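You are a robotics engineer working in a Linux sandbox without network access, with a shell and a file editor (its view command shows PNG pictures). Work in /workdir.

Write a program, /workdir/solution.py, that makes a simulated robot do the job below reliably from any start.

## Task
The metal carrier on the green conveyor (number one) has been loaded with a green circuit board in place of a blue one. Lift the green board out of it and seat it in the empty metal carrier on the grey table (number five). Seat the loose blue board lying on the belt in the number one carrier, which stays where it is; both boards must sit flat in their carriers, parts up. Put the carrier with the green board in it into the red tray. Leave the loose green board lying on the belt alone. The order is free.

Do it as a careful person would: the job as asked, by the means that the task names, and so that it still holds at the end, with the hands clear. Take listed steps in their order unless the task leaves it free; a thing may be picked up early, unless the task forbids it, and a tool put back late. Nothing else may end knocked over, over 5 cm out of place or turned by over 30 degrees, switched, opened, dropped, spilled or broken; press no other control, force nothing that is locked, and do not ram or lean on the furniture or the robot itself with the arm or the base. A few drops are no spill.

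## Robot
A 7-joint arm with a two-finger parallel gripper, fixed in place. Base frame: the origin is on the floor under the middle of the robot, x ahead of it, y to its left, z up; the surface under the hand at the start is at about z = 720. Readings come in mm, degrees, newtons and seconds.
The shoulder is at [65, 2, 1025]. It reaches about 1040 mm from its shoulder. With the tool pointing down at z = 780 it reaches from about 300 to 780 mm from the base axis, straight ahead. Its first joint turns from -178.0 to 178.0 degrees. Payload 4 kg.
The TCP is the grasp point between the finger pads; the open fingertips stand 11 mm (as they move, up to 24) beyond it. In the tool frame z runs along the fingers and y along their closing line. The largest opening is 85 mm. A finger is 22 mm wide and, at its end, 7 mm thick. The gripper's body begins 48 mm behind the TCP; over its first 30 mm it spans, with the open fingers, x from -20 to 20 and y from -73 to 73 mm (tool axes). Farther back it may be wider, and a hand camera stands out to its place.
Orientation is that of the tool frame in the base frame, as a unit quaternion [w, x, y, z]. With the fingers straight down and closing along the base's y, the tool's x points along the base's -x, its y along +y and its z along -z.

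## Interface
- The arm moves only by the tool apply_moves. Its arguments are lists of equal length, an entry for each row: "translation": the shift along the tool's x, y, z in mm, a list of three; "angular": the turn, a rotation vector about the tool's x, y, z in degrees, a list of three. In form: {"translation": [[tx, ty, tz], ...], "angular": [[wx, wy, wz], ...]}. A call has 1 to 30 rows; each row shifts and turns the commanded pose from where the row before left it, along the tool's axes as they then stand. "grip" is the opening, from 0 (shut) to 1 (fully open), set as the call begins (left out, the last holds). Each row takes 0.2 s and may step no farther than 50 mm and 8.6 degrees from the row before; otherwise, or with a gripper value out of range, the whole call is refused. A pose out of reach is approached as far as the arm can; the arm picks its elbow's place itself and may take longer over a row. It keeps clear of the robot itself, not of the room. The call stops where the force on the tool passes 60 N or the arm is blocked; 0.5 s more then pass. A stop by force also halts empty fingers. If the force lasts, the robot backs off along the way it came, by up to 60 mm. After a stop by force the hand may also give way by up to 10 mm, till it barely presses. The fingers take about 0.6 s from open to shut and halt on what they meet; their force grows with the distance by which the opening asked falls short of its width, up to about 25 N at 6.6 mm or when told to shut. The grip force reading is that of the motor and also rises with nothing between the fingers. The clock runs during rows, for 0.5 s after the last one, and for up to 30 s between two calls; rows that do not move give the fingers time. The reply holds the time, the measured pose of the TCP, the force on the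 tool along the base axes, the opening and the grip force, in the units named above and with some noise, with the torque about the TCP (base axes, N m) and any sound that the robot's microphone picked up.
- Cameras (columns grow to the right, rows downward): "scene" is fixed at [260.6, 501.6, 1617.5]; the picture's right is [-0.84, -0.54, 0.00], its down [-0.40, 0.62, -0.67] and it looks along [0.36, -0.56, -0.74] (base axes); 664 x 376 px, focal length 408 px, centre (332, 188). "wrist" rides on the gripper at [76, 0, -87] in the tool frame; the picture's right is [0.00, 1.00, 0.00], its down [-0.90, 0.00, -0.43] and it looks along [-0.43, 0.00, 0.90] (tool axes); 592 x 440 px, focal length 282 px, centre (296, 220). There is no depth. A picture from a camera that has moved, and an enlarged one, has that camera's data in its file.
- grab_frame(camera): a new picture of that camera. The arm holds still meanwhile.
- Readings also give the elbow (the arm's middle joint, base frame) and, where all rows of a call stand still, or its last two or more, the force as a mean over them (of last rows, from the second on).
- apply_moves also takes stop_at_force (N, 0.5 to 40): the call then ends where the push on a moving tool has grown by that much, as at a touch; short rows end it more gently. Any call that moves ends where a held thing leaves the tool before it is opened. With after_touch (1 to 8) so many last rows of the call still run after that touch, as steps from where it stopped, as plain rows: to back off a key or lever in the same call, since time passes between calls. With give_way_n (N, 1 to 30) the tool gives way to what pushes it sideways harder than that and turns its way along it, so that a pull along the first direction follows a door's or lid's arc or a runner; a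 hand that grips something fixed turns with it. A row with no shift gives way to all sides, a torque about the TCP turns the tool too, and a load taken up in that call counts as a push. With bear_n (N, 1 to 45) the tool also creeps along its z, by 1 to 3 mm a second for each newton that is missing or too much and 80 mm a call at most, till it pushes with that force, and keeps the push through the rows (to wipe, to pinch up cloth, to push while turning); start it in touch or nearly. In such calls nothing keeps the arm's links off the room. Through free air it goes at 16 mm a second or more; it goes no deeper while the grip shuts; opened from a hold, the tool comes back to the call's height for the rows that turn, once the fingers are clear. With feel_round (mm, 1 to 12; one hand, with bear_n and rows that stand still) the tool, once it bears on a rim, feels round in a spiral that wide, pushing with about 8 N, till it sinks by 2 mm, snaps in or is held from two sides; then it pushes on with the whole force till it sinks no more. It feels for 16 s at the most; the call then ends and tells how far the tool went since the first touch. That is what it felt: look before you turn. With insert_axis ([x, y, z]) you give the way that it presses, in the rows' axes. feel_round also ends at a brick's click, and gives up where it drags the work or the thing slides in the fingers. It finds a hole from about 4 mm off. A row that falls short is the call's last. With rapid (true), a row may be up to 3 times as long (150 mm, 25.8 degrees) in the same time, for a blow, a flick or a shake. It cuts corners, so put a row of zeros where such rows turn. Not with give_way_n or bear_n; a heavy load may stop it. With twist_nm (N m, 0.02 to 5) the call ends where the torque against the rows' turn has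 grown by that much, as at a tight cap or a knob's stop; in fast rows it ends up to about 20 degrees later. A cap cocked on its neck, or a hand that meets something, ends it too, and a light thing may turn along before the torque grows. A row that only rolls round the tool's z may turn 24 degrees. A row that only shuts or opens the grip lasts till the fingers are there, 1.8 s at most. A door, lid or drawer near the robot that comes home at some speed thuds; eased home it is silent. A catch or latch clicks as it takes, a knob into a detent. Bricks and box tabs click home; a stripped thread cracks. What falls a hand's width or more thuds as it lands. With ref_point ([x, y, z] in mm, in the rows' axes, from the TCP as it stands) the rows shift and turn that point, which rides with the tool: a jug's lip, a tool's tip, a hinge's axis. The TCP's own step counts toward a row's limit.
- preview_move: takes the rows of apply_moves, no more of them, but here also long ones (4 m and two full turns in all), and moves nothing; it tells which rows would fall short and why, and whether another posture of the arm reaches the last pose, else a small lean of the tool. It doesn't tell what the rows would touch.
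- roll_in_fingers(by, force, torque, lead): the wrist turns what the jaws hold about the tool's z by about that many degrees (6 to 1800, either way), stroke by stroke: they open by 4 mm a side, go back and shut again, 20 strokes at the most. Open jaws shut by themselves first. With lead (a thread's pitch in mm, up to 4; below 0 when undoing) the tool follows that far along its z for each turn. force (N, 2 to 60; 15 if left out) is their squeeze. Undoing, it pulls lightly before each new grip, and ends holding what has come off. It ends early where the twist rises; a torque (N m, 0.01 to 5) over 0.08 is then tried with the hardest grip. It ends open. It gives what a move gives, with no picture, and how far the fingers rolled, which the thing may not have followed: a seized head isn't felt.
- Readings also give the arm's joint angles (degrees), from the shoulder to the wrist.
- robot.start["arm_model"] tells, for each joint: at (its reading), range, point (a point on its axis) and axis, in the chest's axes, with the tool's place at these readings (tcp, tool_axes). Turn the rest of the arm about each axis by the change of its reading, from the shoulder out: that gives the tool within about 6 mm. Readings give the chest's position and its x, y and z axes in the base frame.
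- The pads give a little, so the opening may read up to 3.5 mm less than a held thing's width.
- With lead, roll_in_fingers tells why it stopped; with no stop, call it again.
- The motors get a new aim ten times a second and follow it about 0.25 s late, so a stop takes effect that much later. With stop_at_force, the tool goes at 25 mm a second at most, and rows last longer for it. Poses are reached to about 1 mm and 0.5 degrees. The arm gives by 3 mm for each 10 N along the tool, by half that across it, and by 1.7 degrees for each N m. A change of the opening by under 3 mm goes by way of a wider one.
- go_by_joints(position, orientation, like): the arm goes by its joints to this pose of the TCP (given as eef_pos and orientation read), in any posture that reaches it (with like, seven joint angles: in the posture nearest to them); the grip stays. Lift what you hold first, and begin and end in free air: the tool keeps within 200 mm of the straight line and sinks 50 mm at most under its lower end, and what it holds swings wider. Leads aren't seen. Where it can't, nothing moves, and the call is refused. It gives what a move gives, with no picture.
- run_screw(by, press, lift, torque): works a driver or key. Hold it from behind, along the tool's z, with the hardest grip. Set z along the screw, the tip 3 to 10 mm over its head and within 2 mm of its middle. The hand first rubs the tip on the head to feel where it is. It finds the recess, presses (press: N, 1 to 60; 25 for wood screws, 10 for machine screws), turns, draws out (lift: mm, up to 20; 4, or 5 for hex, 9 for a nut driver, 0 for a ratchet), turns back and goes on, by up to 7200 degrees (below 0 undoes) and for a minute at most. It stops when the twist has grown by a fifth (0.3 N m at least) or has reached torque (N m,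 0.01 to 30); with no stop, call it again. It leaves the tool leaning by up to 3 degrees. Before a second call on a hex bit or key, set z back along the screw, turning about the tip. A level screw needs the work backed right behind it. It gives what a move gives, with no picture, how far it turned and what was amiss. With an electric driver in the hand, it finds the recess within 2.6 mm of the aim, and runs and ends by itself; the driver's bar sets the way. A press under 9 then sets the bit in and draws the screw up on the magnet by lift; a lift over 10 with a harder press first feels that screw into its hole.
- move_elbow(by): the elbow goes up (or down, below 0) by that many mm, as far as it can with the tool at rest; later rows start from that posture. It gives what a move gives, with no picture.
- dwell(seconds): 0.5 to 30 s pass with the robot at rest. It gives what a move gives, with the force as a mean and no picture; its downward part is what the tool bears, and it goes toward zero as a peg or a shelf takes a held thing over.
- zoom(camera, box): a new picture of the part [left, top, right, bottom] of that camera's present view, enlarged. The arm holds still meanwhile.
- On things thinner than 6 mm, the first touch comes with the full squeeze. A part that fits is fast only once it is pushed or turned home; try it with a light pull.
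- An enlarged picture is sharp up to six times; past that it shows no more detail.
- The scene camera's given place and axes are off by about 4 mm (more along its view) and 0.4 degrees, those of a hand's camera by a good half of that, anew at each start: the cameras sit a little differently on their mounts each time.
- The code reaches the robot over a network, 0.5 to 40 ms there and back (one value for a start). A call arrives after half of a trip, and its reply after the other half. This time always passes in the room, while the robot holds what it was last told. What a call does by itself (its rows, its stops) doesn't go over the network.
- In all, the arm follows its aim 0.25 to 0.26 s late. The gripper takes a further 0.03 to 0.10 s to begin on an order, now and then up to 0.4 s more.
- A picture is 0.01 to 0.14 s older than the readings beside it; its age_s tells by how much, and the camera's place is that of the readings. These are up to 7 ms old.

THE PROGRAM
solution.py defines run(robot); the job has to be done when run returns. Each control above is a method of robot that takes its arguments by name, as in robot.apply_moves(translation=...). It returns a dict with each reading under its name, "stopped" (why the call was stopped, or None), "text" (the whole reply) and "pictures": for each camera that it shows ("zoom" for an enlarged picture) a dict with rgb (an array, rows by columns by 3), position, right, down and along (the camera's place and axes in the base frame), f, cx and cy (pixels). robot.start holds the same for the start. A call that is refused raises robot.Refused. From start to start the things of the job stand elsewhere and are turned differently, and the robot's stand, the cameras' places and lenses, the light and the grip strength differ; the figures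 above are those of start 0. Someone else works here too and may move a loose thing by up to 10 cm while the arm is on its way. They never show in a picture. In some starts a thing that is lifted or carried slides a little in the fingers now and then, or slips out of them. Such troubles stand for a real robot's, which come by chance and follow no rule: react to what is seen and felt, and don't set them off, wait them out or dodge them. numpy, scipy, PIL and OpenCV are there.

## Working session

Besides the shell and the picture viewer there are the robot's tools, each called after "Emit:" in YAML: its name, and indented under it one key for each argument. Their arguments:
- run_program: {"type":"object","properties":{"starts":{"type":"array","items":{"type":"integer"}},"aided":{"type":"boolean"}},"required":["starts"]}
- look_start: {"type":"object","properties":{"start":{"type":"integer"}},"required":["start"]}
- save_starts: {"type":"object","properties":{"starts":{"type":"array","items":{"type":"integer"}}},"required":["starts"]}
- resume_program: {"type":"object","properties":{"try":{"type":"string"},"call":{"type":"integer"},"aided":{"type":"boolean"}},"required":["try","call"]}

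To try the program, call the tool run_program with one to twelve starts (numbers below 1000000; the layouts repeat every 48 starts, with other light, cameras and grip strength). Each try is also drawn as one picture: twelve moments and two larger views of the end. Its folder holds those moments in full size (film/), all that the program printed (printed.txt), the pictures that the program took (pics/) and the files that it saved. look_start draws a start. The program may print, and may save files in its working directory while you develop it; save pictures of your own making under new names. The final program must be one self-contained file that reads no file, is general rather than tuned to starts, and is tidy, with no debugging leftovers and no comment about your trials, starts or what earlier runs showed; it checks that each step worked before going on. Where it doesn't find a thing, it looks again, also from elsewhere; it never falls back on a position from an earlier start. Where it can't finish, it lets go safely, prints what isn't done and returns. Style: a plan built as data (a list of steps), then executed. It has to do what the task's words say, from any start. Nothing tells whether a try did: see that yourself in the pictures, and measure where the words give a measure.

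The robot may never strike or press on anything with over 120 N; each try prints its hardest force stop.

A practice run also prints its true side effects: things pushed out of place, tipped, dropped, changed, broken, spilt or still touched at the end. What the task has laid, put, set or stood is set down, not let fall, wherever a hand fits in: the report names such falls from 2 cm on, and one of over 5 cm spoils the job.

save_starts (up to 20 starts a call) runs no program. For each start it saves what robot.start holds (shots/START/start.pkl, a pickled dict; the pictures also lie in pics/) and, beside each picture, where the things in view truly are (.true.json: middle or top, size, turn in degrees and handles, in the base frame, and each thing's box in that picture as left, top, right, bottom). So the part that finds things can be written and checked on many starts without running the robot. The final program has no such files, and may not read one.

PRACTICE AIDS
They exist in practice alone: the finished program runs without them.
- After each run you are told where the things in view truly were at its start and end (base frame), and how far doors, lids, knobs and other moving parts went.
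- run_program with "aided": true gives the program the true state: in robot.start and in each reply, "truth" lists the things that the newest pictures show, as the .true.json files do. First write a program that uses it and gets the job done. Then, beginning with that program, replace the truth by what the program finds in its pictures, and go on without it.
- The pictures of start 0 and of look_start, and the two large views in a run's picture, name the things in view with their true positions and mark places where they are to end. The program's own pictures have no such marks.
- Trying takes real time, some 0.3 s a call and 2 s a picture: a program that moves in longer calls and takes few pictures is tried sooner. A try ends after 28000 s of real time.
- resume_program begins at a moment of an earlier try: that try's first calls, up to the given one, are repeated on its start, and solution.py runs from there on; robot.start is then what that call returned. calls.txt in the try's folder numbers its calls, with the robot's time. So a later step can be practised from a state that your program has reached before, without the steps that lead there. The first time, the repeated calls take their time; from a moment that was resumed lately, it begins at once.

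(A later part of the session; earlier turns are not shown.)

Emit:
run_program:
  starts: [135,144,145,146,40,41,42,43,44,45,46,47]

```text
start 135: the program ran to its end; ended at 197 s after 98 calls; force stops 0; side effects: none; picture: runs/036_start135/film.png
truly, at the start (base frame, mm): circuit board middle [853.0, -46.0, 878.0], turned -90.0 degrees; seat of the number five carrier top [502.0, 40.0, 743.0], turned 151.0 degrees; circuit board middle [806.0, 284.0, 857.0], turned -45.0 degrees; seat of the number one carrier top [853.0, -46.0, 873.0], turned -90.0 degrees; number five board carrier middle [502.0, 40.0, 733.0], turned 151.0 degrees; reject tray top [493.0, -112.0, 723.0], turned 14.0 degrees; right cylinder cable middle [682.0, -291.0, 851.0]; right switch lead middle [674.0, -333.0, 853.0]; reject tray middle [493.0, -112.0, 737.0], turned 14.0 degrees
truly, at the end (base frame, mm): circuit board middle [492.0, -111.0, 752.0], turned -66.0 degrees; seat of the number five carrier top [492.0, -111.0, 747.0], turned 114.0 degrees; circuit board middle [853.0, -46.0, 878.0], turned -90.0 degrees; seat of the number one carrier top [853.0, -46.0, 873.0], turned -90.0 degrees; number five board carrier middle [492.0, -111.0, 737.0], turned 114.0 degrees; reject tray top [493.0, -112.0, 723.0], turned 14.0 degrees; number one board carrier middle [853.0, -46.0, 863.0], turned -90.0 degrees; left far clamp jaw middle [938.0, 28.0, 870.0], slid to 0.0 (shut 0.0, open 55.0); left second amplifier lead middle [691.0, 33.0, 846.0]; right amplifier lead middle [686.0, -157.0, 814.0]; left near clamp jaw middle [739.0, 185.0, 870.0], slid to 0.3 (shut 0.0, open 60.0); left switch lead middle [674.0, 167.0, 853.0]; right near clamp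 jaw middle [739.0, -315.0, 870.0], slid to 0.3 (shut 0.0, open 60.0); right cylinder cable middle [682.0, -291.0, 851.0]; left cylinder cable middle [682.0, 209.0, 851.0]; circuit board middle [832.0, -373.0, 857.0], turned -82.0 degrees
truly, parts that move: black stop button slides from 0 (shut) to 5 (open) mm: -0 at the start, -0 to -0 on the way, -0 at the end; red emergency stop slides from 0 (shut) to 8 (open) mm: 0 at the start, 0 to 0 on the way, 0 at the end; left near clamp jaw slides from 0 (shut) to 60 (open) mm: 0.3 at the start, 0.3 to 0.3 on the way, 0.3 at the end; green start button slides from 0 (shut) to 5 (open) mm: -0 at the start, -0 to -0 on the way, -0 at the end; right near clamp jaw slides from 0 (shut) to 60 (open) mm: 0.3 at the start, 0.3 to 0.3 on the way, 0.3 at the end; left far clamp jaw slides from 0 (shut) to 55 (open) mm: 0 at the start, 0 to 0 on the way, 0 at the end; right far clamp jaw slides from 0 (shut) to 55 (open) mm: 0 at the start, 0 to 0 on the way, 0 at the end; station selector turns from 0 (shut) to 120 (open) degrees: 60 at the start, 60 to 60 on the way, 60 at the end
find the cell
ease the arm
find the parts
calibrate the hand camera
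seat the green board in carrier five
put carrier five into the red tray
seat the blue board in carrier one
inspect the work

start 144: the program ran to its end; ended at 266 s after 141 calls; force stops 0; side effects: none; picture: runs/036_start144/film.png
truly, at the start (base frame, mm): circuit board middle [853.0, -48.0, 878.0], turned -90.0 degrees; seat of the number five carrier top [541.0, 173.0, 743.0], turned -34.0 degrees; circuit board middle [805.0, 259.0, 857.0], turned 140.0 degrees; seat of the number one carrier top [853.0, -48.0, 873.0], turned -90.0 degrees; number five board carrier middle [541.0, 173.0, 733.0], turned -34.0 degrees; reject tray top [470.0, -133.0, 723.0], turned -85.0 degrees; right switch lead middle [674.0, -83.0, 853.0]; right cylinder cable middle [682.0, -41.0, 851.0]; right near clamp jaw middle [739.0, -65.0, 870.0], slid to 0.3 (shut 0.0, open 60.0); right fibre loop middle [690.0, -140.0, 829.0]; reject tray middle [470.0, -133.0, 737.0], turned -85.0 degrees; right amplifier lead middle [686.0, 93.0, 814.0]
truly, at the end (base frame, mm): circuit board middle [470.0, -133.0, 752.0], turned 175.0 degrees; seat of the number five carrier top [470.0, -133.0, 747.0], turned 175.0 degrees; circuit board middle [854.0, -47.0, 878.0], turned 90.0 degrees; seat of the number one carrier top [853.0, -48.0, 873.0], turned -90.0 degrees; number five board carrier middle [470.0, -133.0, 737.0], turned 175.0 degrees; reject tray top [470.0, -133.0, 723.0], turned -85.0 degrees; number one board carrier middle [853.0, -48.0, 863.0], turned -90.0 degrees; right near clamp jaw middle [739.0, -65.0, 870.0], slid to 0.3 (shut 0.0, open 60.0); right cylinder cable middle [682.0, -41.0, 851.0]; right switch lead middle [674.0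, -83.0, 853.0]; right far clamp jaw middle [938.0, -222.0, 870.0], slid to 0.0 (shut 0.0, open 55.0); right amplifier lead middle [686.0, 93.0, 814.0]; circuit board middle [832.0, -375.0, 857.0], turned -82.0 degrees; left far clamp jaw middle [939.0, 278.0, 870.0], slid to 0.0 (shut 0.0, open 55.0)
truly, parts that move: right near clamp jaw slides from 0 (shut) to 60 (open) mm: 0.3 at the start, 0.3 to 0.3 on the way, 0.3 at the end; left far clamp jaw slides from 0 (shut) to 55 (open) mm: 0 at the start, 0 to 0 on the way, 0 at the end; right far clamp jaw slides from 0 (shut) to 55 (open) mm: 0 at the start, 0 to 0 on the way, 0 at the end; black stop button slides from 0 (shut) to 5 (open) mm: -0 at the start, -0 to -0 on the way, -0 at the end
find the cell
ease the arm
find the parts
calibrate the hand camera
make room round carrier five
seat the green board in carrier five
put carrier five into the red tray
seat the blue board in carrier one
  did not work: the blue board slipped out of the fingers
find what has slipped
seat the blue board in carrier one
inspect the work

start 145: the program ran to its end; ended at 486 s after 269 calls; force stops 0; side effects: none; picture: runs/036_start145/film.png
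truly, at the start (base frame, mm): circuit board middle [863.0, -36.0, 878.0], turned -91.0 degrees; seat of the number five carrier top [560.0, 144.0, 743.0], turned 111.0 degrees; circuit board middle [840.0, 316.0, 857.0], turned -64.0 degrees; seat of the number one carrier top [863.0, -36.0, 873.0], turned -91.0 degrees; number five board carrier middle [560.0, 144.0, 733.0], turned 111.0 degrees; reject tray top [501.0, -151.0, 723.0], turned 106.0 degrees
truly, at the end (base frame, mm): circuit board middle [499.0, -151.0, 752.0], turned -174.0 degrees; seat of the number five carrier top [499.0, -152.0, 747.0], turned 6.0 degrees; circuit board middle [866.0, -35.0, 878.0], turned -91.0 degrees; seat of the number one carrier top [865.0, -35.0, 873.0], turned -91.0 degrees; number five board carrier middle [499.0, -152.0, 737.0], turned 6.0 degrees; reject tray top [501.0, -151.0, 723.0], turned 106.0 degrees; number one board carrier middle [865.0, -35.0, 863.0], turned -91.0 degrees; right near clamp jaw middle [789.0, -115.0, 870.0], slid to 0.3 (shut 0.0, open 60.0); right cylinder cable middle [732.0, -91.0, 851.0]; right switch lead middle [724.0, -133.0, 853.0]; right amplifier lead middle [736.0, 43.0, 814.0]; right far clamp jaw middle [988.0, -272.0, 870.0], slid to 0.0 (shut 0.0, open 55.0); left second amplifier lead middle [741.0, 233.0, 846.0]; left far clamp jaw middle [989.0, 228.0, 870.0], slid to 0.0 (shut 0.0, open 55.0); circuit board middle [840.0, -362.0, 857.0], turned -82.0 degrees; left fibre loop middle [739.0, 311.0, 830.0]
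truly, parts that move: right near clamp jaw slides from 0 (shut) to 60 (open) mm: 0.3 at the start, 0.3 to 0.3 on the way, 0.3 at the end; left far clamp jaw slides from 0 (shut) to 55 (open) mm: 0 at the start, 0 to 0 on the way, 0 at the end; right far clamp jaw slides from 0 (shut) to 55 (open) mm: 0 at the start, 0 to 0 on the way, 0 at the end; left near clamp jaw slides from 0 (shut) to 60 (open) mm: 0.3 at the start, 0.3 to 0.3 on the way, 0.3 at the end; red emergency stop slides from 0 (shut) to 8 (open) mm: 0 at the start, 0 to 0 on the way, 0 at the end; black stop button slides from 0 (shut) to 5 (open) mm: -0 at the start, -0 to -0 on the way, -0 at the end; green start button slides from 0 (shut) to 5 (open) mm: -0 at the start, -0 to -0 on the way, -0 at the end
find the cell
ease the arm
find the parts
calibrate the hand camera
seat the green board in carrier five
  did not work: the green board slipped out of the fingers
find what has slipped
  did not work: the green board has turned over
find what has slipped
have the green board parts up
have the green board parts up
  did not work: the overturned green board slipped out of the fingers
find what has slipped
have the green board parts up
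  did not work: the overturned green board slipped out of the fingers
find what has slipped
have the green board parts up
seat the green board in carrier five
ease the arm
put carrier five into the red tray
lay the blue board ready
seat the blue board in carrier one
inspect the work

start 146: the program ran to its end; ended at 333 s after 148 calls; force stops 0; side effects: none; picture: runs/036_start146/film.png
truly, at the start (base frame, mm): circuit board middle [853.0, 42.0, 878.0], turned -90.0 degrees; seat of the number five carrier top [457.0, 80.0, 743.0], turned -53.0 degrees; circuit board middle [805.0, 357.0, 857.0], turned -161.0 degrees; seat of the number one carrier top [853.0, 42.0, 873.0], turned -90.0 degrees; number five board carrier middle [457.0, 80.0, 733.0], turned -53.0 degrees; reject tray top [459.0, -132.0, 723.0], turned 111.0 degrees; black stop button middle [500.0, 380.0, 779.0], slid to -0.0 (shut 0.0, open 5.0); left switch lead middle [674.0, 317.0, 853.0]; left second amplifier lead middle [691.0, 183.0, 846.0]; red emergency stop middle [595.0, 385.0, 799.0], slid to 0.0 (shut 0.0, open 8.0); left cylinder cable middle [682.0, 359.0, 851.0]; left fibre loop middle [689.0, 261.0, 830.0]; green start button middle [500.0, 440.0, 779.0], slid to -0.0 (shut 0.0, open 5.0); left near clamp jaw middle [739.0, 335.0, 870.0], slid to 0.3 (shut 0.0, open 60.0)
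truly, at the end (base frame, mm): circuit board middle [460.0, -132.0, 752.0], turned -169.0 degrees; seat of the number five carrier top [460.0, -131.0, 747.0], turned -169.0 degrees; circuit board middle [853.0, 41.0, 878.0], turned 90.0 degrees; seat of the number one carrier top [853.0, 42.0, 873.0], turned -90.0 degrees; number five board carrier middle [460.0, -131.0, 737.0], turned -169.0 degrees; reject tray top [459.0, -132.0, 723.0], turned 111.0 degrees; number one board carrier middle [853.0, 42.0, 863.0], turned -90.0 degrees; left far clamp jaw middle [939.0, 178.0, 870.0], slid to 0.0 (shut 0.0, open 55.0); right amplifier lead middle [686.0, -7.0, 814.0]; right near clamp jaw middle [739.0, -165.0, 870.0], slid to 0.3 (shut 0.0, open 60.0); right cylinder cable middle [682.0, -141.0, 851.0]; right switch lead middle [674.0, -183.0, 853.0]; left near clamp jaw middle [739.0, 335.0, 870.0], slid to 0.3 (shut 0.0, open 60.0)
truly, parts that move: black stop button slides from 0 (shut) to 5 (open) mm: -0 at the start, -0 to -0 on the way, -0 at the end; red emergency stop slides from 0 (shut) to 8 (open) mm: 0 at the start, 0 to 0 on the way, 0 at the end; green start button slides from 0 (shut) to 5 (open) mm: -0 at the start, -0 to -0 on the way, -0 at the end; left near clamp jaw slides from 0 (shut) to 60 (open) mm: 0.3 at the start, 0.3 to 0.3 on the way, 0.3 at the end; station selector turns from 0 (shut) to 120 (open) degrees: 60 at the start, 60 to 60 on the way, 60 at the end; speed dial turns from 0 (shut) to 120 (open) degrees: 60 at the start, 60 to 60 on the way, 60 at the end; right near clamp jaw slides from 0 (shut) to 60 (open) mm: 0.3 at the start, 0.3 to 0.3 on the way, 0.3 at the end; left far clamp jaw slides from 0 (shut) to 55 (open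) mm: 0 at the start, 0 to 0 on the way, 0 at the end
find the cell
ease the arm
find the parts
calibrate the hand camera
make room round carrier five
seat the green board in carrier five
put carrier five into the red tray
lay the blue board ready
seat the blue board in carrier one
inspect the work

start 40: the program ran to its end; ended at 237 s after 114 calls; force stops 0; side effects: none; picture: runs/036_start40/film.png
truly, at the start (base frame, mm): circuit board middle [853.0, 122.0, 878.0], turned -90.0 degrees; seat of the number five carrier top [533.0, 175.0, 743.0], turned -95.0 degrees; circuit board middle [811.0, 241.0, 857.0], turned 17.0 degrees; seat of the number one carrier top [853.0, 122.0, 873.0], turned -90.0 degrees; number five board carrier middle [533.0, 175.0, 733.0], turned -95.0 degrees; reject tray top [470.0, -18.0, 723.0], turned 177.0 degrees
truly, at the end (base frame, mm): circuit board middle [481.0, -19.0, 752.0], turned -93.0 degrees; seat of the number five carrier top [481.0, -19.0, 747.0], turned -93.0 degrees; circuit board middle [853.0, 121.0, 878.0], turned 90.0 degrees; seat of the number one carrier top [853.0, 121.0, 873.0], turned -90.0 degrees; number five board carrier middle [481.0, -19.0, 737.0], turned -93.0 degrees; reject tray top [470.0, -18.0, 723.0], turned 177.0 degrees; number one board carrier middle [853.0, 121.0, 863.0], turned -90.0 degrees; left far clamp jaw middle [939.0, 228.0, 870.0], slid to 0.0 (shut 0.0, open 55.0); left second amplifier lead middle [691.0, 233.0, 846.0]; right amplifier lead middle [686.0, 43.0, 814.0]; right near clamp jaw middle [739.0, -115.0, 870.0], slid to 0.3 (shut 0.0, open 60.0); right cylinder cable middle [682.0, -91.0, 851.0]; left near clamp jaw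 middle [739.0, 385.0, 870.0], slid to 0.3 (shut 0.0, open 60.0); left switch lead middle [674.0, 367.0, 853.0]; right switch lead middle [674.0, -133.0, 853.0]; left cylinder cable middle [682.0, 409.0, 851.0]
truly, parts that move: right near clamp jaw slides from 0 (shut) to 60 (open) mm: 0.3 at the start, 0.3 to 0.3 on the way, 0.3 at the end; left far clamp jaw slides from 0 (shut) to 55 (open) mm: 0 at the start, 0 to 0 on the way, 0 at the end; left near clamp jaw slides from 0 (shut) to 60 (open) mm: 0.3 at the start, 0.3 to 0.3 on the way, 0.3 at the end; right far clamp jaw slides from 0 (shut) to 55 (open) mm: 0 at the start, 0 to 0 on the way, 0 at the end; black stop button slides from 0 (shut) to 5 (open) mm: -0 at the start, -0 to -0 on the way, -0 at the end; red emergency stop slides from 0 (shut) to 8 (open) mm: 0 at the start, 0 to 0 on the way, 0 at the end; green start button slides from 0 (shut) to 5 (open) mm: -0 at the start, -0 to -0 on the way, -0 at the end; station selector turns from 0 (shut) to 120 (open) degrees: 60 at the start, 60 to 60 on the way, 60 at the end
find the cell
ease the arm
find the parts
calibrate the hand camera
seat the green board in carrier five
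put carrier five into the red tray
lay the blue board ready
  did not work: the blue board has moved
lay the blue board ready
seat the blue board in carrier one
inspect the work

start 41: the program ran to its end; ended at 248 s after 135 calls; force stops 0; side effects: none; picture: runs/036_start41/film.png
truly, at the start (base frame, mm): circuit board middle [853.0, -144.0, 878.0], turned -90.0 degrees; seat of the number five carrier top [553.0, 179.0, 743.0], turned -170.0 degrees; circuit board middle [840.0, 63.0, 857.0], turned -122.0 degrees; seat of the number one carrier top [853.0, -144.0, 873.0], turned -90.0 degrees; number five board carrier middle [553.0, 179.0, 733.0], turned -170.0 degrees; reject tray top [474.0, -139.0, 723.0], turned -61.0 degrees; black stop button middle [500.0, 380.0, 779.0], slid to -0.0 (shut 0.0, open 5.0); left switch lead middle [674.0, 317.0, 853.0]; green start button middle [500.0, 440.0, 779.0], slid to -0.0 (shut 0.0, open 5.0); red emergency stop middle [595.0, 385.0, 799.0], slid to 0.0 (shut 0.0, open 8.0); left cylinder cable middle [682.0, 359.0, 851.0]; left second amplifier lead middle [691.0, 183.0, 846.0]; left fibre loop middle [689.0, 261.0, 830.0]
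truly, at the end (base frame, mm): circuit board middle [474.0, -138.0, 752.0], turned -161.0 degrees; seat of the number five carrier top [474.0, -139.0, 747.0], turned 19.0 degrees; circuit board middle [852.0, -145.0, 878.0], turned -90.0 degrees; seat of the number one carrier top [852.0, -146.0, 873.0], turned -90.0 degrees; number five board carrier middle [474.0, -139.0, 737.0], turned 19.0 degrees; reject tray top [474.0, -139.0, 723.0], turned -61.0 degrees; number one board carrier middle [852.0, -146.0, 863.0], turned -90.0 degrees; right near clamp jaw middle [739.0, -165.0, 870.0], slid to 0.3 (shut 0.0, open 60.0); right cylinder cable middle [682.0, -141.0, 851.0]; right switch lead middle [674.0, -183.0, 853.0]; right fibre loop middle [690.0, -240.0, 829.0]; right far clamp jaw middle [938.0, -322.0, 870.0], slid to 0.0 (shut 0.0, open 55.0); right amplifier lead middle [686.0, -7.0, 814.0]; right second amplifier lead middle [692.0, -334.0, 822.0]; circuit board middle [832.0, -471.0, 857.0], turned -82.0 degrees; left far clamp jaw middle [939.0, 178.0, 870.0], slid to 0.0 (shut 0.0, open 55.0)
truly, parts that move: black stop button slides from 0 (shut) to 5 (open) mm: -0 at the start, -0 to -0 on the way, -0 at the end; green start button slides from 0 (shut) to 5 (open) mm: -0 at the start, -0 to -0 on the way, -0 at the end; red emergency stop slides from 0 (shut) to 8 (open) mm: 0 at the start, 0 to 0 on the way, 0 at the end; right near clamp jaw slides from 0 (shut) to 60 (open) mm: 0.3 at the start, 0.3 to 0.3 on the way, 0.3 at the end; left far clamp jaw slides from 0 (shut) to 55 (open) mm: 0 at the start, 0 to 0 on the way, 0 at the end; left near clamp jaw slides from 0 (shut) to 60 (open) mm: 0.3 at the start, 0.3 to 0.3 on the way, 0.3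 at the end; right far clamp jaw slides from 0 (shut) to 55 (open) mm: 0 at the start, 0 to 0 on the way, 0 at the end; station selector turns from 0 (shut) to 120 (open) degrees: 60 at the start, 60 to 60 on the way, 60 at the end
find the cell
ease the arm
find the parts
calibrate the hand camera
make room round carrier five
seat the green board in carrier five
put carrier five into the red tray
seat the blue board in carrier one
inspect the work

start 42: the program ran to its end; ended at 177 s after 94 calls; force stops 0; side effects: none; picture: runs/036_start42/film.png
truly, at the start (base frame, mm): circuit board middle [853.0, 83.0, 878.0], turned -90.0 degrees; seat of the number five carrier top [524.0, 54.0, 743.0], turned -76.0 degrees; circuit board middle [856.0, 229.0, 857.0], turned 100.0 degrees; seat of the number one carrier top [853.0, 83.0, 873.0], turned -90.0 degrees; number five board carrier middle [524.0, 54.0, 733.0], turned -76.0 degrees; reject tray top [481.0, -151.0, 723.0], turned 16.0 degrees
truly, at the end (base frame, mm): circuit board middle [481.0, -151.0, 752.0], turned -64.0 degrees; seat of the number five carrier top [481.0, -152.0, 747.0], turned -64.0 degrees; circuit board middle [853.0, 86.0, 878.0], turned 90.0 degrees; seat of the number one carrier top [852.0, 87.0, 873.0], turned -90.0 degrees; number five board carrier middle [481.0, -152.0, 737.0], turned -64.0 degrees; reject tray top [481.0, -151.0, 723.0], turned 16.0 degrees; number one board carrier middle [852.0, 87.0, 863.0], turned -90.0 degrees; left far clamp jaw middle [938.0, 178.0, 870.0], slid to 0.0 (shut 0.0, open 55.0); left second amplifier lead middle [691.0, 183.0, 846.0]; right amplifier lead middle [686.0, -7.0, 814.0]; right near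 clamp jaw middle [739.0, -165.0, 870.0], slid to 0.3 (shut 0.0, open 60.0); left near clamp jaw middle [739.0, 335.0, 870.0], slid to 0.3 (shut 0.0, open 60.0); left switch lead middle [674.0, 317.0, 853.0]; left cylinder cable middle [682.0, 359.0, 851.0]; circuit board middle [832.0, -244.0, 857.0], turned -82.0 degrees; red emergency stop middle [595.0, 385.0, 799.0], slid to 0.0 (shut 0.0, open 8.0)
truly, parts that move: right near clamp jaw slides from 0 (shut) to 60 (open) mm: 0.3 at the start, 0.3 to 0.3 on the way, 0.3 at the end; left far clamp jaw slides from 0 (shut) to 55 (open) mm: 0 at the start, 0 to 0 on the way, 0 at the end; right far clamp jaw slides from 0 (shut) to 55 (open) mm: 0 at the start, 0 to 0 on the way, 0 at the end; left near clamp jaw slides from 0 (shut) to 60 (open) mm: 0.3 at the start, 0.3 to 0.3 on the way, 0.3 at the end; black stop button slides from 0 (shut) to 5 (open) mm: -0 at the start, -0 to -0 on the way, -0 at the end; red emergency stop slides from 0 (shut) to 8 (open) mm: 0 at the start, 0 to 0 on the way, 0 at the end
find the cell
ease the arm
find the parts
calibrate the hand camera
seat the green board in carrier five
put carrier five into the red tray
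seat the blue board in carrier one
inspect the work

start 43: the program ran to its end; ended at 289 s after 133 calls; force stops 0; side effects: none; picture: runs/036_start43/film.png
truly, at the start (base frame, mm): circuit board middle [853.0, 82.0, 878.0], turned -90.0 degrees; seat of the number five carrier top [473.0, 296.0, 743.0], turned -74.0 degrees; circuit board middle [903.0, 399.0, 857.0], turned -148.0 degrees; seat of the number one carrier top [853.0, 82.0, 873.0], turned -90.0 degrees; number five board carrier middle [473.0, 296.0, 733.0], turned -74.0 degrees; reject tray top [459.0, -143.0, 723.0], turned -81.0 degrees
truly, at the end (base frame, mm): circuit board middle [459.0, -143.0, 752.0], turned 179.0 degrees; seat of the number five carrier top [459.0, -142.0, 747.0], turned 179.0 degrees; circuit board middle [853.0, 82.0, 878.0], turned -90.0 degrees; seat of the number one carrier top [853.0, 82.0, 873.0], turned -90.0 degrees; number five board carrier middle [459.0, -142.0, 737.0], turned 179.0 degrees; reject tray top [459.0, -143.0, 723.0], turned -81.0 degrees; number one board carrier middle [853.0, 82.0, 863.0], turned -90.0 degrees; left far clamp jaw middle [939.0, 228.0, 870.0], slid to 0.0 (shut 0.0, open 55.0); right amplifier lead middle [686.0, 43.0, 814.0]; right near clamp jaw middle [739.0, -115.0, 870.0], slid to 0.3 (shut 0.0, open 60.0); right cylinder cable middle [682.0, -91.0, 851.0]; right switch lead middle [674.0, -133.0, 853.0]; left near clamp jaw middle [739.0, 385.0, 870.0], slid to 0.3 (shut 0.0, open 60.0); circuit board middle [832.0, -245.0, 857.0], turned -82.0 degrees; left cylinder cable middle [682.0, 409.0, 851.0]; right far clamp jaw middle [938.0, -272.0, 870.0], slid to 0.0 (shut 0.0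, open 55.0)
truly, parts that move: right near clamp jaw slides from 0 (shut) to 60 (open) mm: 0.3 at the start, 0.3 to 0.3 on the way, 0.3 at the end; left far clamp jaw slides from 0 (shut) to 55 (open) mm: 0 at the start, 0 to 0 on the way, 0 at the end; right far clamp jaw slides from 0 (shut) to 55 (open) mm: 0 at the start, 0 to 0 on the way, 0 at the end; left near clamp jaw slides from 0 (shut) to 60 (open) mm: 0.3 at the start, 0.3 to 0.3 on the way, 0.3 at the end; red emergency stop slides from 0 (shut) to 8 (open) mm: 0 at the start, 0 to 0 on the way, 0 at the end; black stop button slides from 0 (shut) to 5 (open) mm: -0 at the start, -0 to -0 on the way, -0 at the end; green start button slides from 0 (shut) to 5 (open) mm: -0 at the start, -0 to -0 on the way, -0 at the end; station selector turns from 0 (shut) to 120 (open) degrees: 60 at the start, 60 to 60 on the way, 60 at the end
find the cell
ease the arm
find the parts
calibrate the hand camera
seat the green board in carrier five
put carrier five into the red tray
  did not work: carrier five slipped out of the fingers
find what has slipped
put carrier five into the red tray
lay the blue board ready
seat the blue board in carrier one
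inspect the work

start 44: the program ran to its end; ended at 265 s after 120 calls; force stops 0; side effects: none; picture: runs/036_start44/film.png
truly, at the start (base frame, mm): circuit board middle [853.0, 88.0, 878.0], turned -90.0 degrees; seat of the number five carrier top [514.0, 122.0, 743.0], turned -95.0 degrees; circuit board middle [807.0, 188.0, 857.0], turned -5.0 degrees; seat of the number one carrier top [853.0, 88.0, 873.0], turned -90.0 degrees; number five board carrier middle [514.0, 122.0, 733.0], turned -95.0 degrees; reject tray top [513.0, -154.0, 723.0], turned 75.0 degrees; right switch lead middle [674.0, -133.0, 853.0]; right cylinder cable middle [682.0, -91.0, 851.0]; right fibre loop middle [690.0, -190.0, 829.0]; reject tray middle [513.0, -154.0, 737.0], turned 75.0 degrees; right near clamp jaw middle [739.0, -115.0, 870.0], slid to 0.3 (shut 0.0, open 60.0); right second amplifier lead middle [692.0, -284.0, 822.0]
truly, at the end (base frame, mm): circuit board middle [513.0, -154.0, 752.0], turned -25.0 degrees; seat of the number five carrier top [513.0, -153.0, 747.0], turned -24.0 degrees; circuit board middle [853.0, 87.0, 878.0], turned 90.0 degrees; seat of the number one carrier top [853.0, 88.0, 873.0], turned -90.0 degrees; number five board carrier middle [513.0, -153.0, 737.0], turned -24.0 degrees; reject tray top [513.0, -154.0, 723.0], turned 75.0 degrees; number one board carrier middle [853.0, 88.0, 863.0], turned -90.0 degrees; left far clamp jaw middle [939.0, 228.0, 870.0], slid to 0.0 (shut 0.0, open 55.0); right amplifier lead middle [686.0, 43.0, 814.0]; right near clamp jaw middle [739.0, -115.0, 870.0], slid to 0.3 (shut 0.0, open 60.0); right cylinder cable middle [682.0, -91.0, 851.0]; right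 switch lead middle [674.0, -133.0, 853.0]; left near clamp jaw middle [739.0, 385.0, 870.0], slid to 0.3 (shut 0.0, open 60.0); circuit board middle [832.0, -239.0, 857.0], turned -82.0 degrees; right far clamp jaw middle [938.0, -272.0, 870.0], slid to 0.0 (shut 0.0, open 55.0)
truly, parts that move: right near clamp jaw slides from 0 (shut) to 60 (open) mm: 0.3 at the start, 0.3 to 0.3 on the way, 0.3 at the end; left far clamp jaw slides from 0 (shut) to 55 (open) mm: 0 at the start, 0 to 0 on the way, 0 at the end; right far clamp jaw slides from 0 (shut) to 55 (open) mm: 0 at the start, 0 to 0 on the way, 0 at the end; left near clamp jaw slides from 0 (shut) to 60 (open) mm: 0.3 at the start, 0.3 to 0.3 on the way, 0.3 at the end
find the cell
ease the arm
find the parts
calibrate the hand camera
seat the green board in carrier five
  did not work: carrier five has moved
seat the green board in carrier five
put carrier five into the red tray
lay the blue board ready
  did not work: the blue board has moved
lay the blue board ready
seat the blue board in carrier one
inspect the work

start 45: the program ran to its end; ended at 292 s after 119 calls; force stops 0; side effects: none; picture: runs/036_start45/film.png
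truly, at the start (base frame, mm): circuit board middle [853.0, -176.0, 878.0], turned -90.0 degrees; seat of the number five carrier top [450.0, 12.0, 743.0], turned -16.0 degrees; circuit board middle [876.0, 156.0, 857.0], turned -169.0 degrees; seat of the number one carrier top [853.0, -176.0, 873.0], turned -90.0 degrees; number five board carrier middle [450.0, 12.0, 733.0], turned -16.0 degrees; reject tray top [477.0, -219.0, 723.0], turned -99.0 degrees; black stop button middle [500.0, 130.0, 779.0], slid to -0.0 (shut 0.0, open 5.0); green start button middle [500.0, 190.0, 779.0], slid to -0.0 (shut 0.0, open 5.0)
truly, at the end (base frame, mm): circuit board middle [476.0, -220.0, 752.0], turned 161.0 degrees; seat of the number five carrier top [476.0, -220.0, 747.0], turned 161.0 degrees; circuit board middle [852.0, -175.0, 878.0], turned 90.0 degrees; seat of the number one carrier top [851.0, -174.0, 873.0], turned -90.0 degrees; number five board carrier middle [476.0, -220.0, 737.0], turned 161.0 degrees; reject tray top [477.0, -219.0, 723.0], turned -99.0 degrees; number one board carrier middle [851.0, -174.0, 863.0], turned -90.0 degrees; left far clamp jaw middle [938.0, -72.0, 870.0], slid to 0.0 (shut 0.0, open 55.0); left second amplifier lead middle [691.0, -67.0, 846.0]; right amplifier lead middle [686.0, -257.0, 814.0]; right near clamp jaw middle [739.0, -415.0, 870.0], slid to 0.3 (shut 0.0, open 60.0); left near clamp jaw middle [739.0, 85.0, 870.0], slid to 0.3 (shut 0.0, open 60.0); right cylinder cable middle [682.0, -391.0, 851.0]; left switch lead middle [674.0, 67.0, 853.0]; left cylinder cable middle [682.0, 109.0, 851.0]; circuit board middle [832.0, -503.0, 857.0], turned -82.0 degrees
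truly, parts that move: black stop button slides from 0 (shut) to 5 (open) mm: -0 at the start, -0 to -0 on the way, -0 at the end; green start button slides from 0 (shut) to 5 (open) mm: -0 at the start, -0 to -0 on the way, -0 at the end; red emergency stop slides from 0 (shut) to 8 (open) mm: 0 at the start, 0 to 0 on the way, 0 at the end; left near clamp jaw slides from 0 (shut) to 60 (open) mm: 0.3 at the start, 0.3 to 0.3 on the way, 0.3 at the end; left far clamp jaw slides from 0 (shut) to 55 (open) mm: 0 at the start, 0 to 0 on the way, 0 at the end; right near clamp jaw slides from 0 (shut) to 60 (open) mm: 0.3 at the start, 0.3 to 0.3 on the way, 0.3 at the end; right far clamp jaw slides from 0 (shut) to 55 (open) mm: 0 at the start, 0 to 0 on the way, 0 at the end; station selector turns from 0 (shut) to 120 (open) degrees: 60 at the start, 60 to 60 on the way, 60 at the end
find the cell
ease the arm
find the parts
calibrate the hand camera
seat the green board in carrier five
put carrier five into the red tray
lay the blue board ready
seat the blue board in carrier one
inspect the work

start 46: the program ran to its end; ended at 476 s after 168 calls; force stops 0; side effects: none; picture: runs/036_start46/film.png
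truly, at the start (base frame, mm): circuit board middle [853.0, -309.0, 878.0], turned -90.0 degrees; seat of the number five carrier top [536.0, -96.0, 743.0], turned -120.0 degrees; circuit board middle [876.0, 71.0, 857.0], turned -169.0 degrees; seat of the number one carrier top [853.0, -309.0, 873.0], turned -90.0 degrees; number five board carrier middle [536.0, -96.0, 733.0], turned -120.0 degrees; reject tray top [493.0, -355.0, 723.0], turned -180.0 degrees; station selector middle [500.0, 155.0, 784.0], turned to 60.0 degrees (shut 0.0, open 120.0); green start button middle [500.0, 90.0, 779.0], slid to -0.0 (shut 0.0, open 5.0); black stop button middle [500.0, 30.0, 779.0], slid to -0.0 (shut 0.0, open 5.0); speed dial middle [500.0, 225.0, 784.0], turned to 60.0 degrees (shut 0.0, open 120.0)
truly, at the end (base frame, mm): circuit board middle [494.0, -355.0, 752.0], turned -80.0 degrees; seat of the number five carrier top [495.0, -354.0, 747.0], turned -79.0 degrees; circuit board middle [853.0, -309.0, 878.0], turned 90.0 degrees; seat of the number one carrier top [853.0, -309.0, 873.0], turned -90.0 degrees; number five board carrier middle [495.0, -354.0, 737.0], turned -79.0 degrees; reject tray top [493.0, -355.0, 723.0], turned -180.0 degrees; number one board carrier middle [853.0, -309.0, 863.0], turned -90.0 degrees; left far clamp jaw middle [938.0, -172.0, 870.0], slid to 0.0 (shut 0.0, open 55.0); left second amplifier lead middle [691.0, -167.0, 846.0]; right amplifier lead middle [686.0, -357.0, 814.0]; right near clamp jaw middle [739.0, -515.0, 870.0], slid to 0.3 (shut 0.0, open 60.0); right cylinder cable middle [682.0, -491.0, 851.0]; left near clamp jaw middle [739.0, -15.0, 870.0], slid to 0.3 (shut 0.0, open 60.0); right switch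 lead middle [674.0, -533.0, 853.0]; left switch lead middle [674.0, -33.0, 853.0]; left cylinder cable middle [682.0, 9.0, 851.0]
truly, parts that move: station selector turns from 0 (shut) to 120 (open) degrees: 60 at the start, 60 to 60 on the way, 60 at the end; green start button slides from 0 (shut) to 5 (open) mm: -0 at the start, -0 to -0 on the way, -0 at the end; black stop button slides from 0 (shut) to 5 (open) mm: -0 at the start, -0 to -0 on the way, -0 at the end; speed dial turns from 0 (shut) to 120 (open) degrees: 60 at the start, 60 to 60 on the way, 60 at the end; red emergency stop slides from 0 (shut) to 8 (open) mm: 0 at the start, 0 to 0 on the way, 0 at the end; left near clamp jaw slides from 0 (shut) to 60 (open) mm: 0.3 at the start, 0.3 to 0.3 on the way, 0.3 at the end; right near clamp jaw slides from 0 (shut) to 60 (open) mm: 0.3 at the start, 0.3 to 0.3 on the way, 0.3 at the end; left far clamp jaw slides from 0 (shut) to 55 (open) mm: 0 at the start, 0 to 0 on the way, 0 at the end
find the cell
ease the arm
find the parts
calibrate the hand camera
make room round carrier five
seat the green board in carrier five
put carrier five into the red tray
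lay the blue board ready
  did not work: the blue board slipped out of the fingers
find what has slipped
lay the blue board ready
  did not work: the blue board slipped out of the fingers
find what has slipped
seat the blue board in carrier one
  did not work: the blue board slipped out of the fingers
find what has slipped
seat the blue board in carrier one
inspect the work

start 47: the program ran to its end; ended at 247 s after 120 calls; force stops 0; side effects: none; picture: runs/036_start47/film.png
truly, at the start (base frame, mm): circuit board middle [853.0, -53.0, 878.0], turned -90.0 degrees; seat of the number five carrier top [478.0, 187.0, 743.0], turned 143.0 degrees; circuit board middle [852.0, 54.0, 857.0], turned -19.0 degrees; seat of the number one carrier top [853.0, -53.0, 873.0], turned -90.0 degrees; number five board carrier middle [478.0, 187.0, 733.0], turned 143.0 degrees; reject tray top [471.0, -229.0, 723.0], turned 169.0 degrees
truly, at the end (base frame, mm): circuit board middle [471.0, -229.0, 752.0], turned -111.0 degrees; seat of the number five carrier top [471.0, -229.0, 747.0], turned 69.0 degrees; circuit board middle [853.0, -54.0, 878.0], turned 90.0 degrees; seat of the number one carrier top [853.0, -54.0, 873.0], turned -90.0 degrees; number five board carrier middle [471.0, -229.0, 737.0], turned 69.0 degrees; reject tray top [471.0, -229.0, 723.0], turned 169.0 degrees; number one board carrier middle [853.0, -54.0, 863.0], turned -90.0 degrees; right near clamp jaw middle [739.0, -215.0, 870.0], slid to 0.3 (shut 0.0, open 60.0); right amplifier lead middle [686.0, -57.0, 814.0]; right cylinder cable middle [682.0, -191.0, 851.0]; left far clamp jaw middle [939.0, 128.0, 870.0], slid to 0.0 (shut 0.0, open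 55.0); right switch lead middle [674.0, -233.0, 853.0]; circuit board middle [832.0, -380.0, 857.0], turned -82.0 degrees; right far clamp jaw middle [938.0, -372.0, 870.0], slid to 0.0 (shut 0.0, open 55.0); left near clamp jaw middle [739.0, 285.0, 870.0], slid to 0.3 (shut 0.0, open 60.0); left cylinder cable middle [682.0, 309.0, 851.0]
truly, parts that move: right near clamp jaw slides from 0 (shut) to 60 (open) mm: 0.3 at the start, 0.3 to 0.3 on the way, 0.3 at the end; black stop button slides from 0 (shut) to 5 (open) mm: -0 at the start, -0 to -0 on the way, -0 at the end; left near clamp jaw slides from 0 (shut) to 60 (open) mm: 0.3 at the start, 0.3 to 0.3 on the way, 0.3 at the end; left far clamp jaw slides from 0 (shut) to 55 (open) mm: 0 at the start, 0 to 0 on the way, 0 at the end; right far clamp jaw slides from 0 (shut) to 55 (open) mm: 0 at the start, 0 to 0 on the way, 0 at the end; red emergency stop slides from 0 (shut) to 8 (open) mm: 0 at the start, 0 to 0 on the way, 0 at the end; green start button slides from 0 (shut) to 5 (open) mm: -0 at the start, -0 to -0 on the way, -0 at the end; station selector turns from 0 (shut) to 120 (open) degrees: 60 at the start, 60 to 60 on the way, 60 at the end
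find the cell
ease the arm
find the parts
calibrate the hand camera
seat the green board in carrier five
put carrier five into the red tray
lay the blue board ready
seat the blue board in carrier one
inspect the work
```

```bash
cd /workdir && md5sum solution.py && ls runs/036_start40 runs/036_start40/film && ls runs/036_start40/pics | tail -12 && python3 - <<'E'
import glob,cv2,numpy as np
S=[135,144,145,146,40,41,42,43,44,45,46,47]
tiles=[]
for s in S:
    ps=sorted(glob.glob(f'runs/036_start{s}/pics/*zoom*.png'))[-2:]
    row=[cv2.resize(cv2.imread(p),(296,220),interpolation=cv2.INTER_AREA) for p in ps]
    t=np.hstack(row); cv2.putText(t,str(s),(5,22),0,0.8,(0,255,255),2)
    tiles.append(cv2.copyMakeBorder(t,2,2,4,4,0))
cv2.imwrite('v/final_ends.png',np.vstack([np.hstack(tiles[i:i+3]) for i in range(0,12,3)]))
E
```

```text
45531578b9b0f66edb8b2fedca79b5f5  solution.py
runs/036_start40:
calls.txt
film
film.png
pics
printed.txt
solution.py

runs/036_start40/film:
00_0s.png
01_16s.png
02_43s.png
03_54s.png
04_76s.png
05_87s.png
06_105s.png
07_119s.png
08_158s.png
09_182s.png
10_214s.png
11_237s.png
119_zoom.json
119_zoom.png
121_zoom.json
121_zoom.png
130_zoom.json
130_zoom.png
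133_zoom.json
133_zoom.png
137_zoom.json
137_zoom.png
139_zoom.json
139_zoom.png
```

View /workdir/v/final_ends.png

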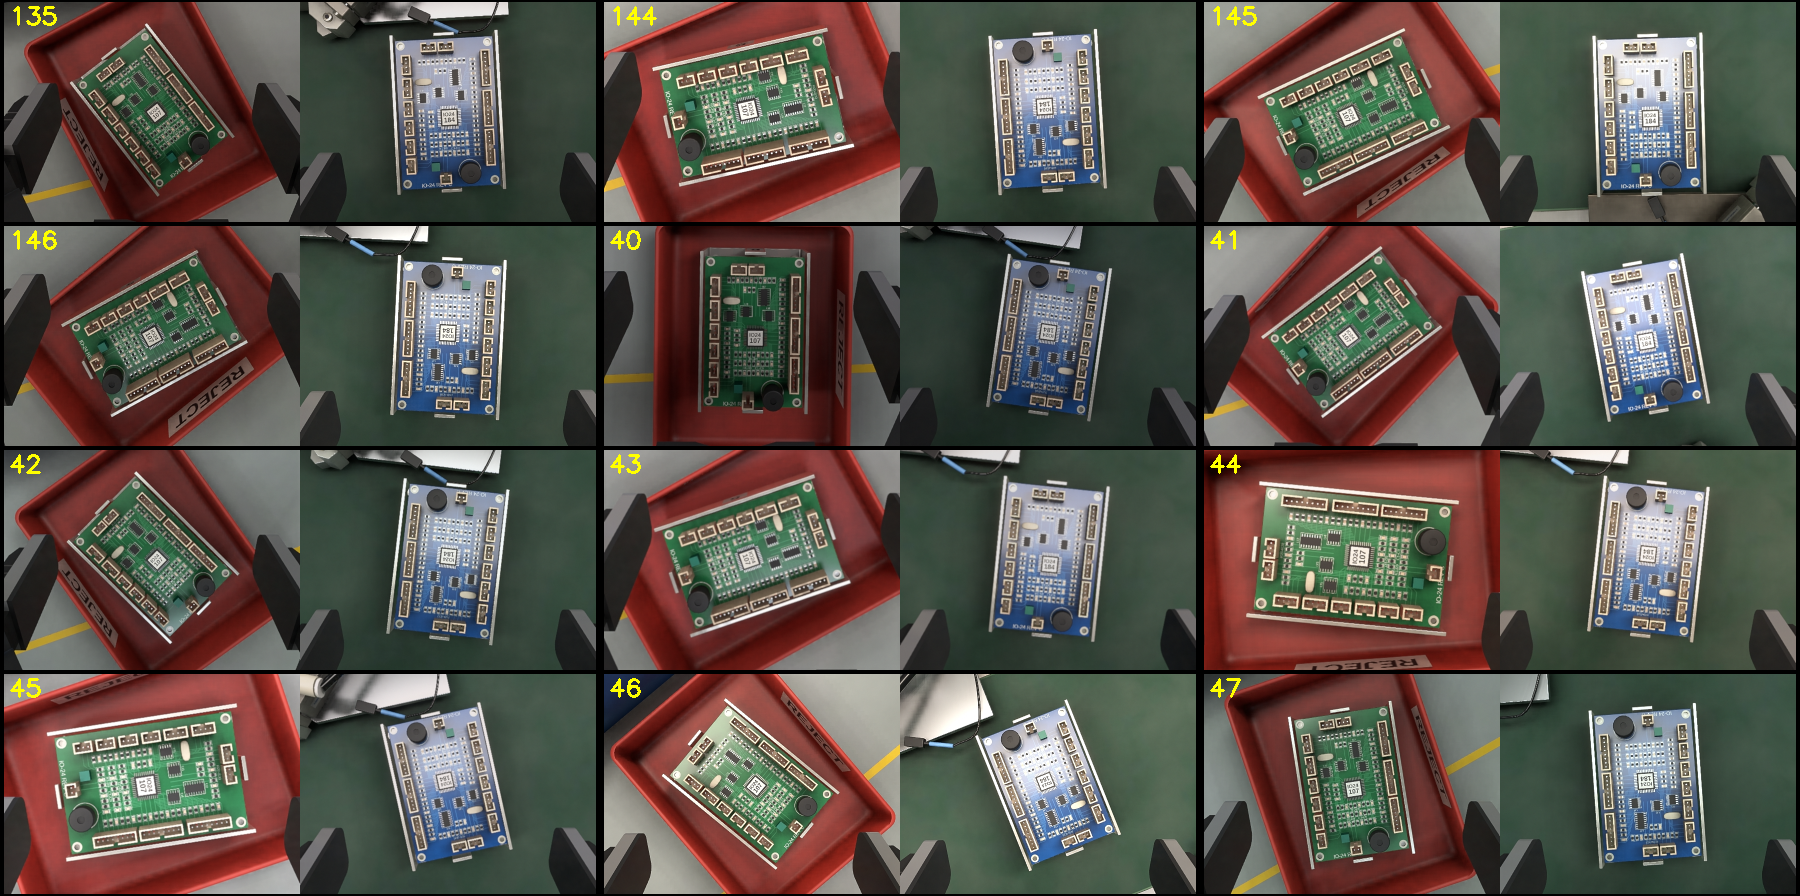

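View /workdir/runs/036_start145/film.png

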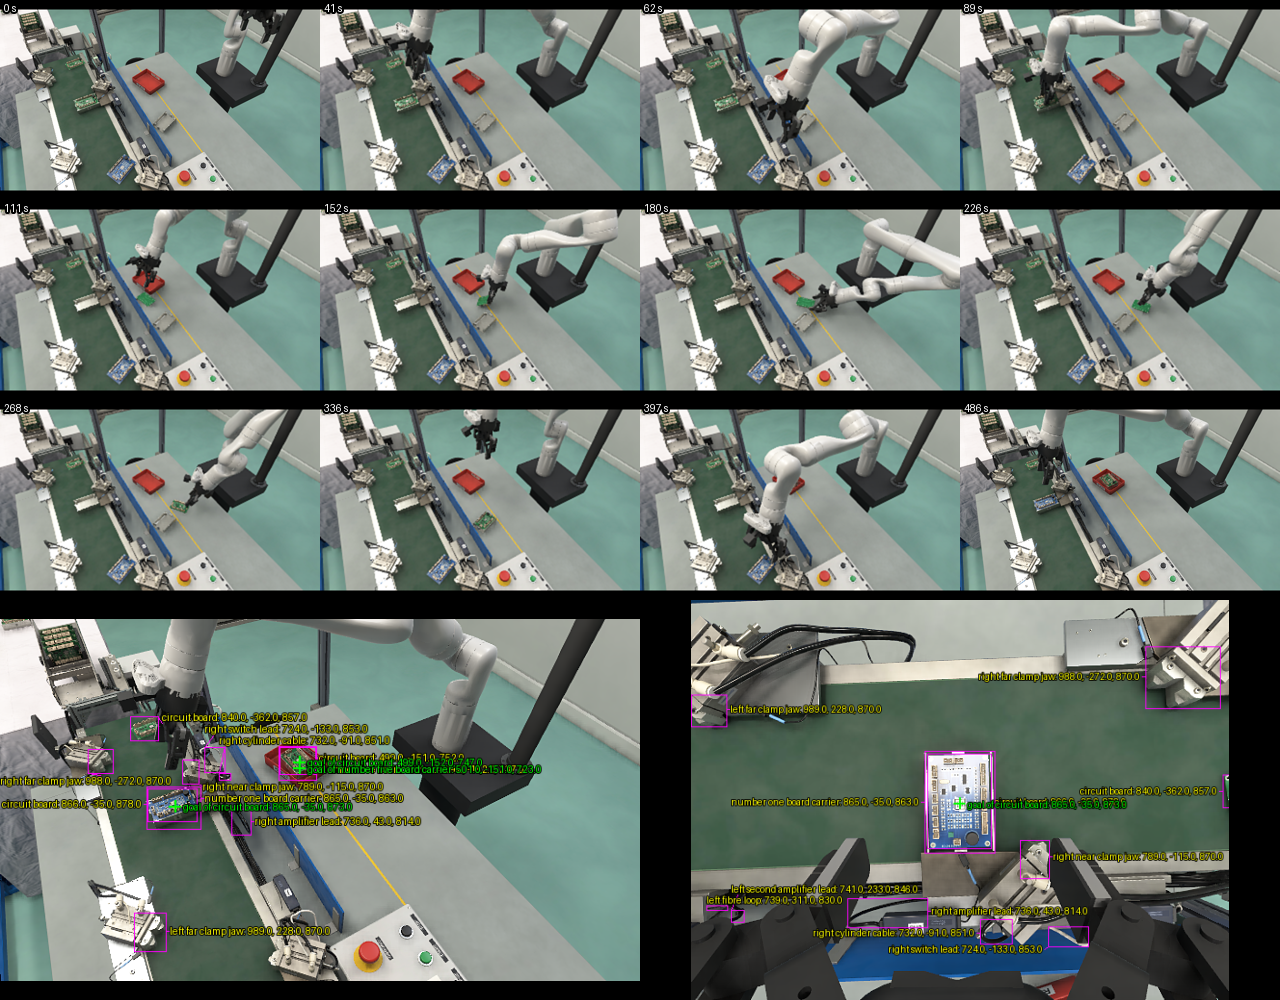

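View /workdir/runs/036_start46/film.png

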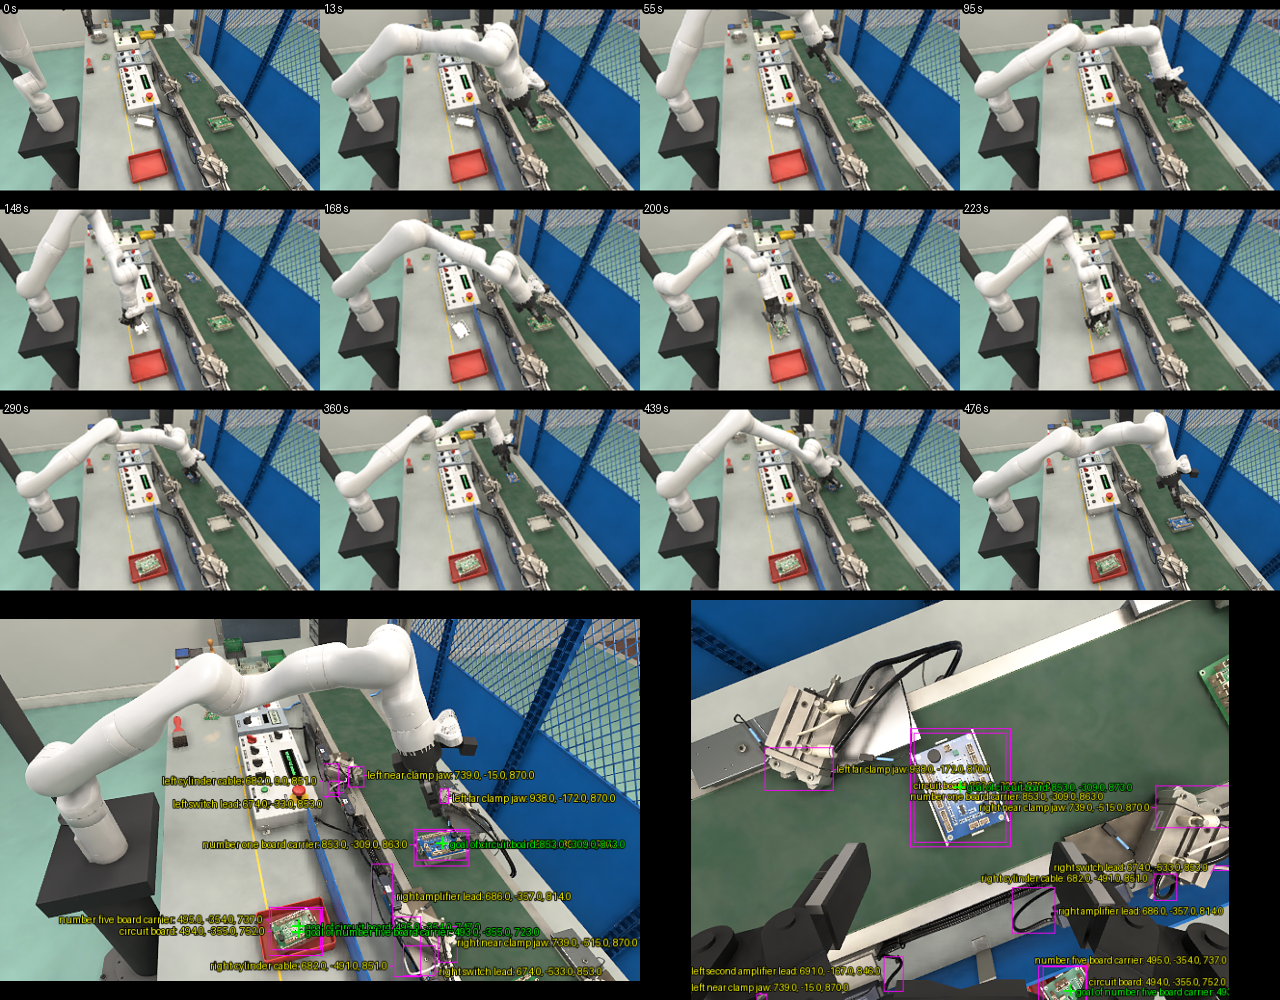

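```bash
cd /workdir && cmp solution.py runs/036_start47/solution.py && echo "solution.py is the validated file"; grep -c "slipped out" runs/036_start*/printed.txt; grep -l "NOT DONE" runs/036_start*/printed.txt
```

```text
solution.py is the validated file
runs/036_start135/printed.txt:0
runs/036_start144/printed.txt:1
runs/036_start145/printed.txt:3
runs/036_start146/printed.txt:0
runs/036_start40/printed.txt:0
runs/036_start41/printed.txt:0
runs/036_start42/printed.txt:0
runs/036_start43/printed.txt:1
runs/036_start44/printed.txt:0
runs/036_start45/printed.txt:0
runs/036_start46/printed.txt:3
runs/036_start47/printed.txt:0
```

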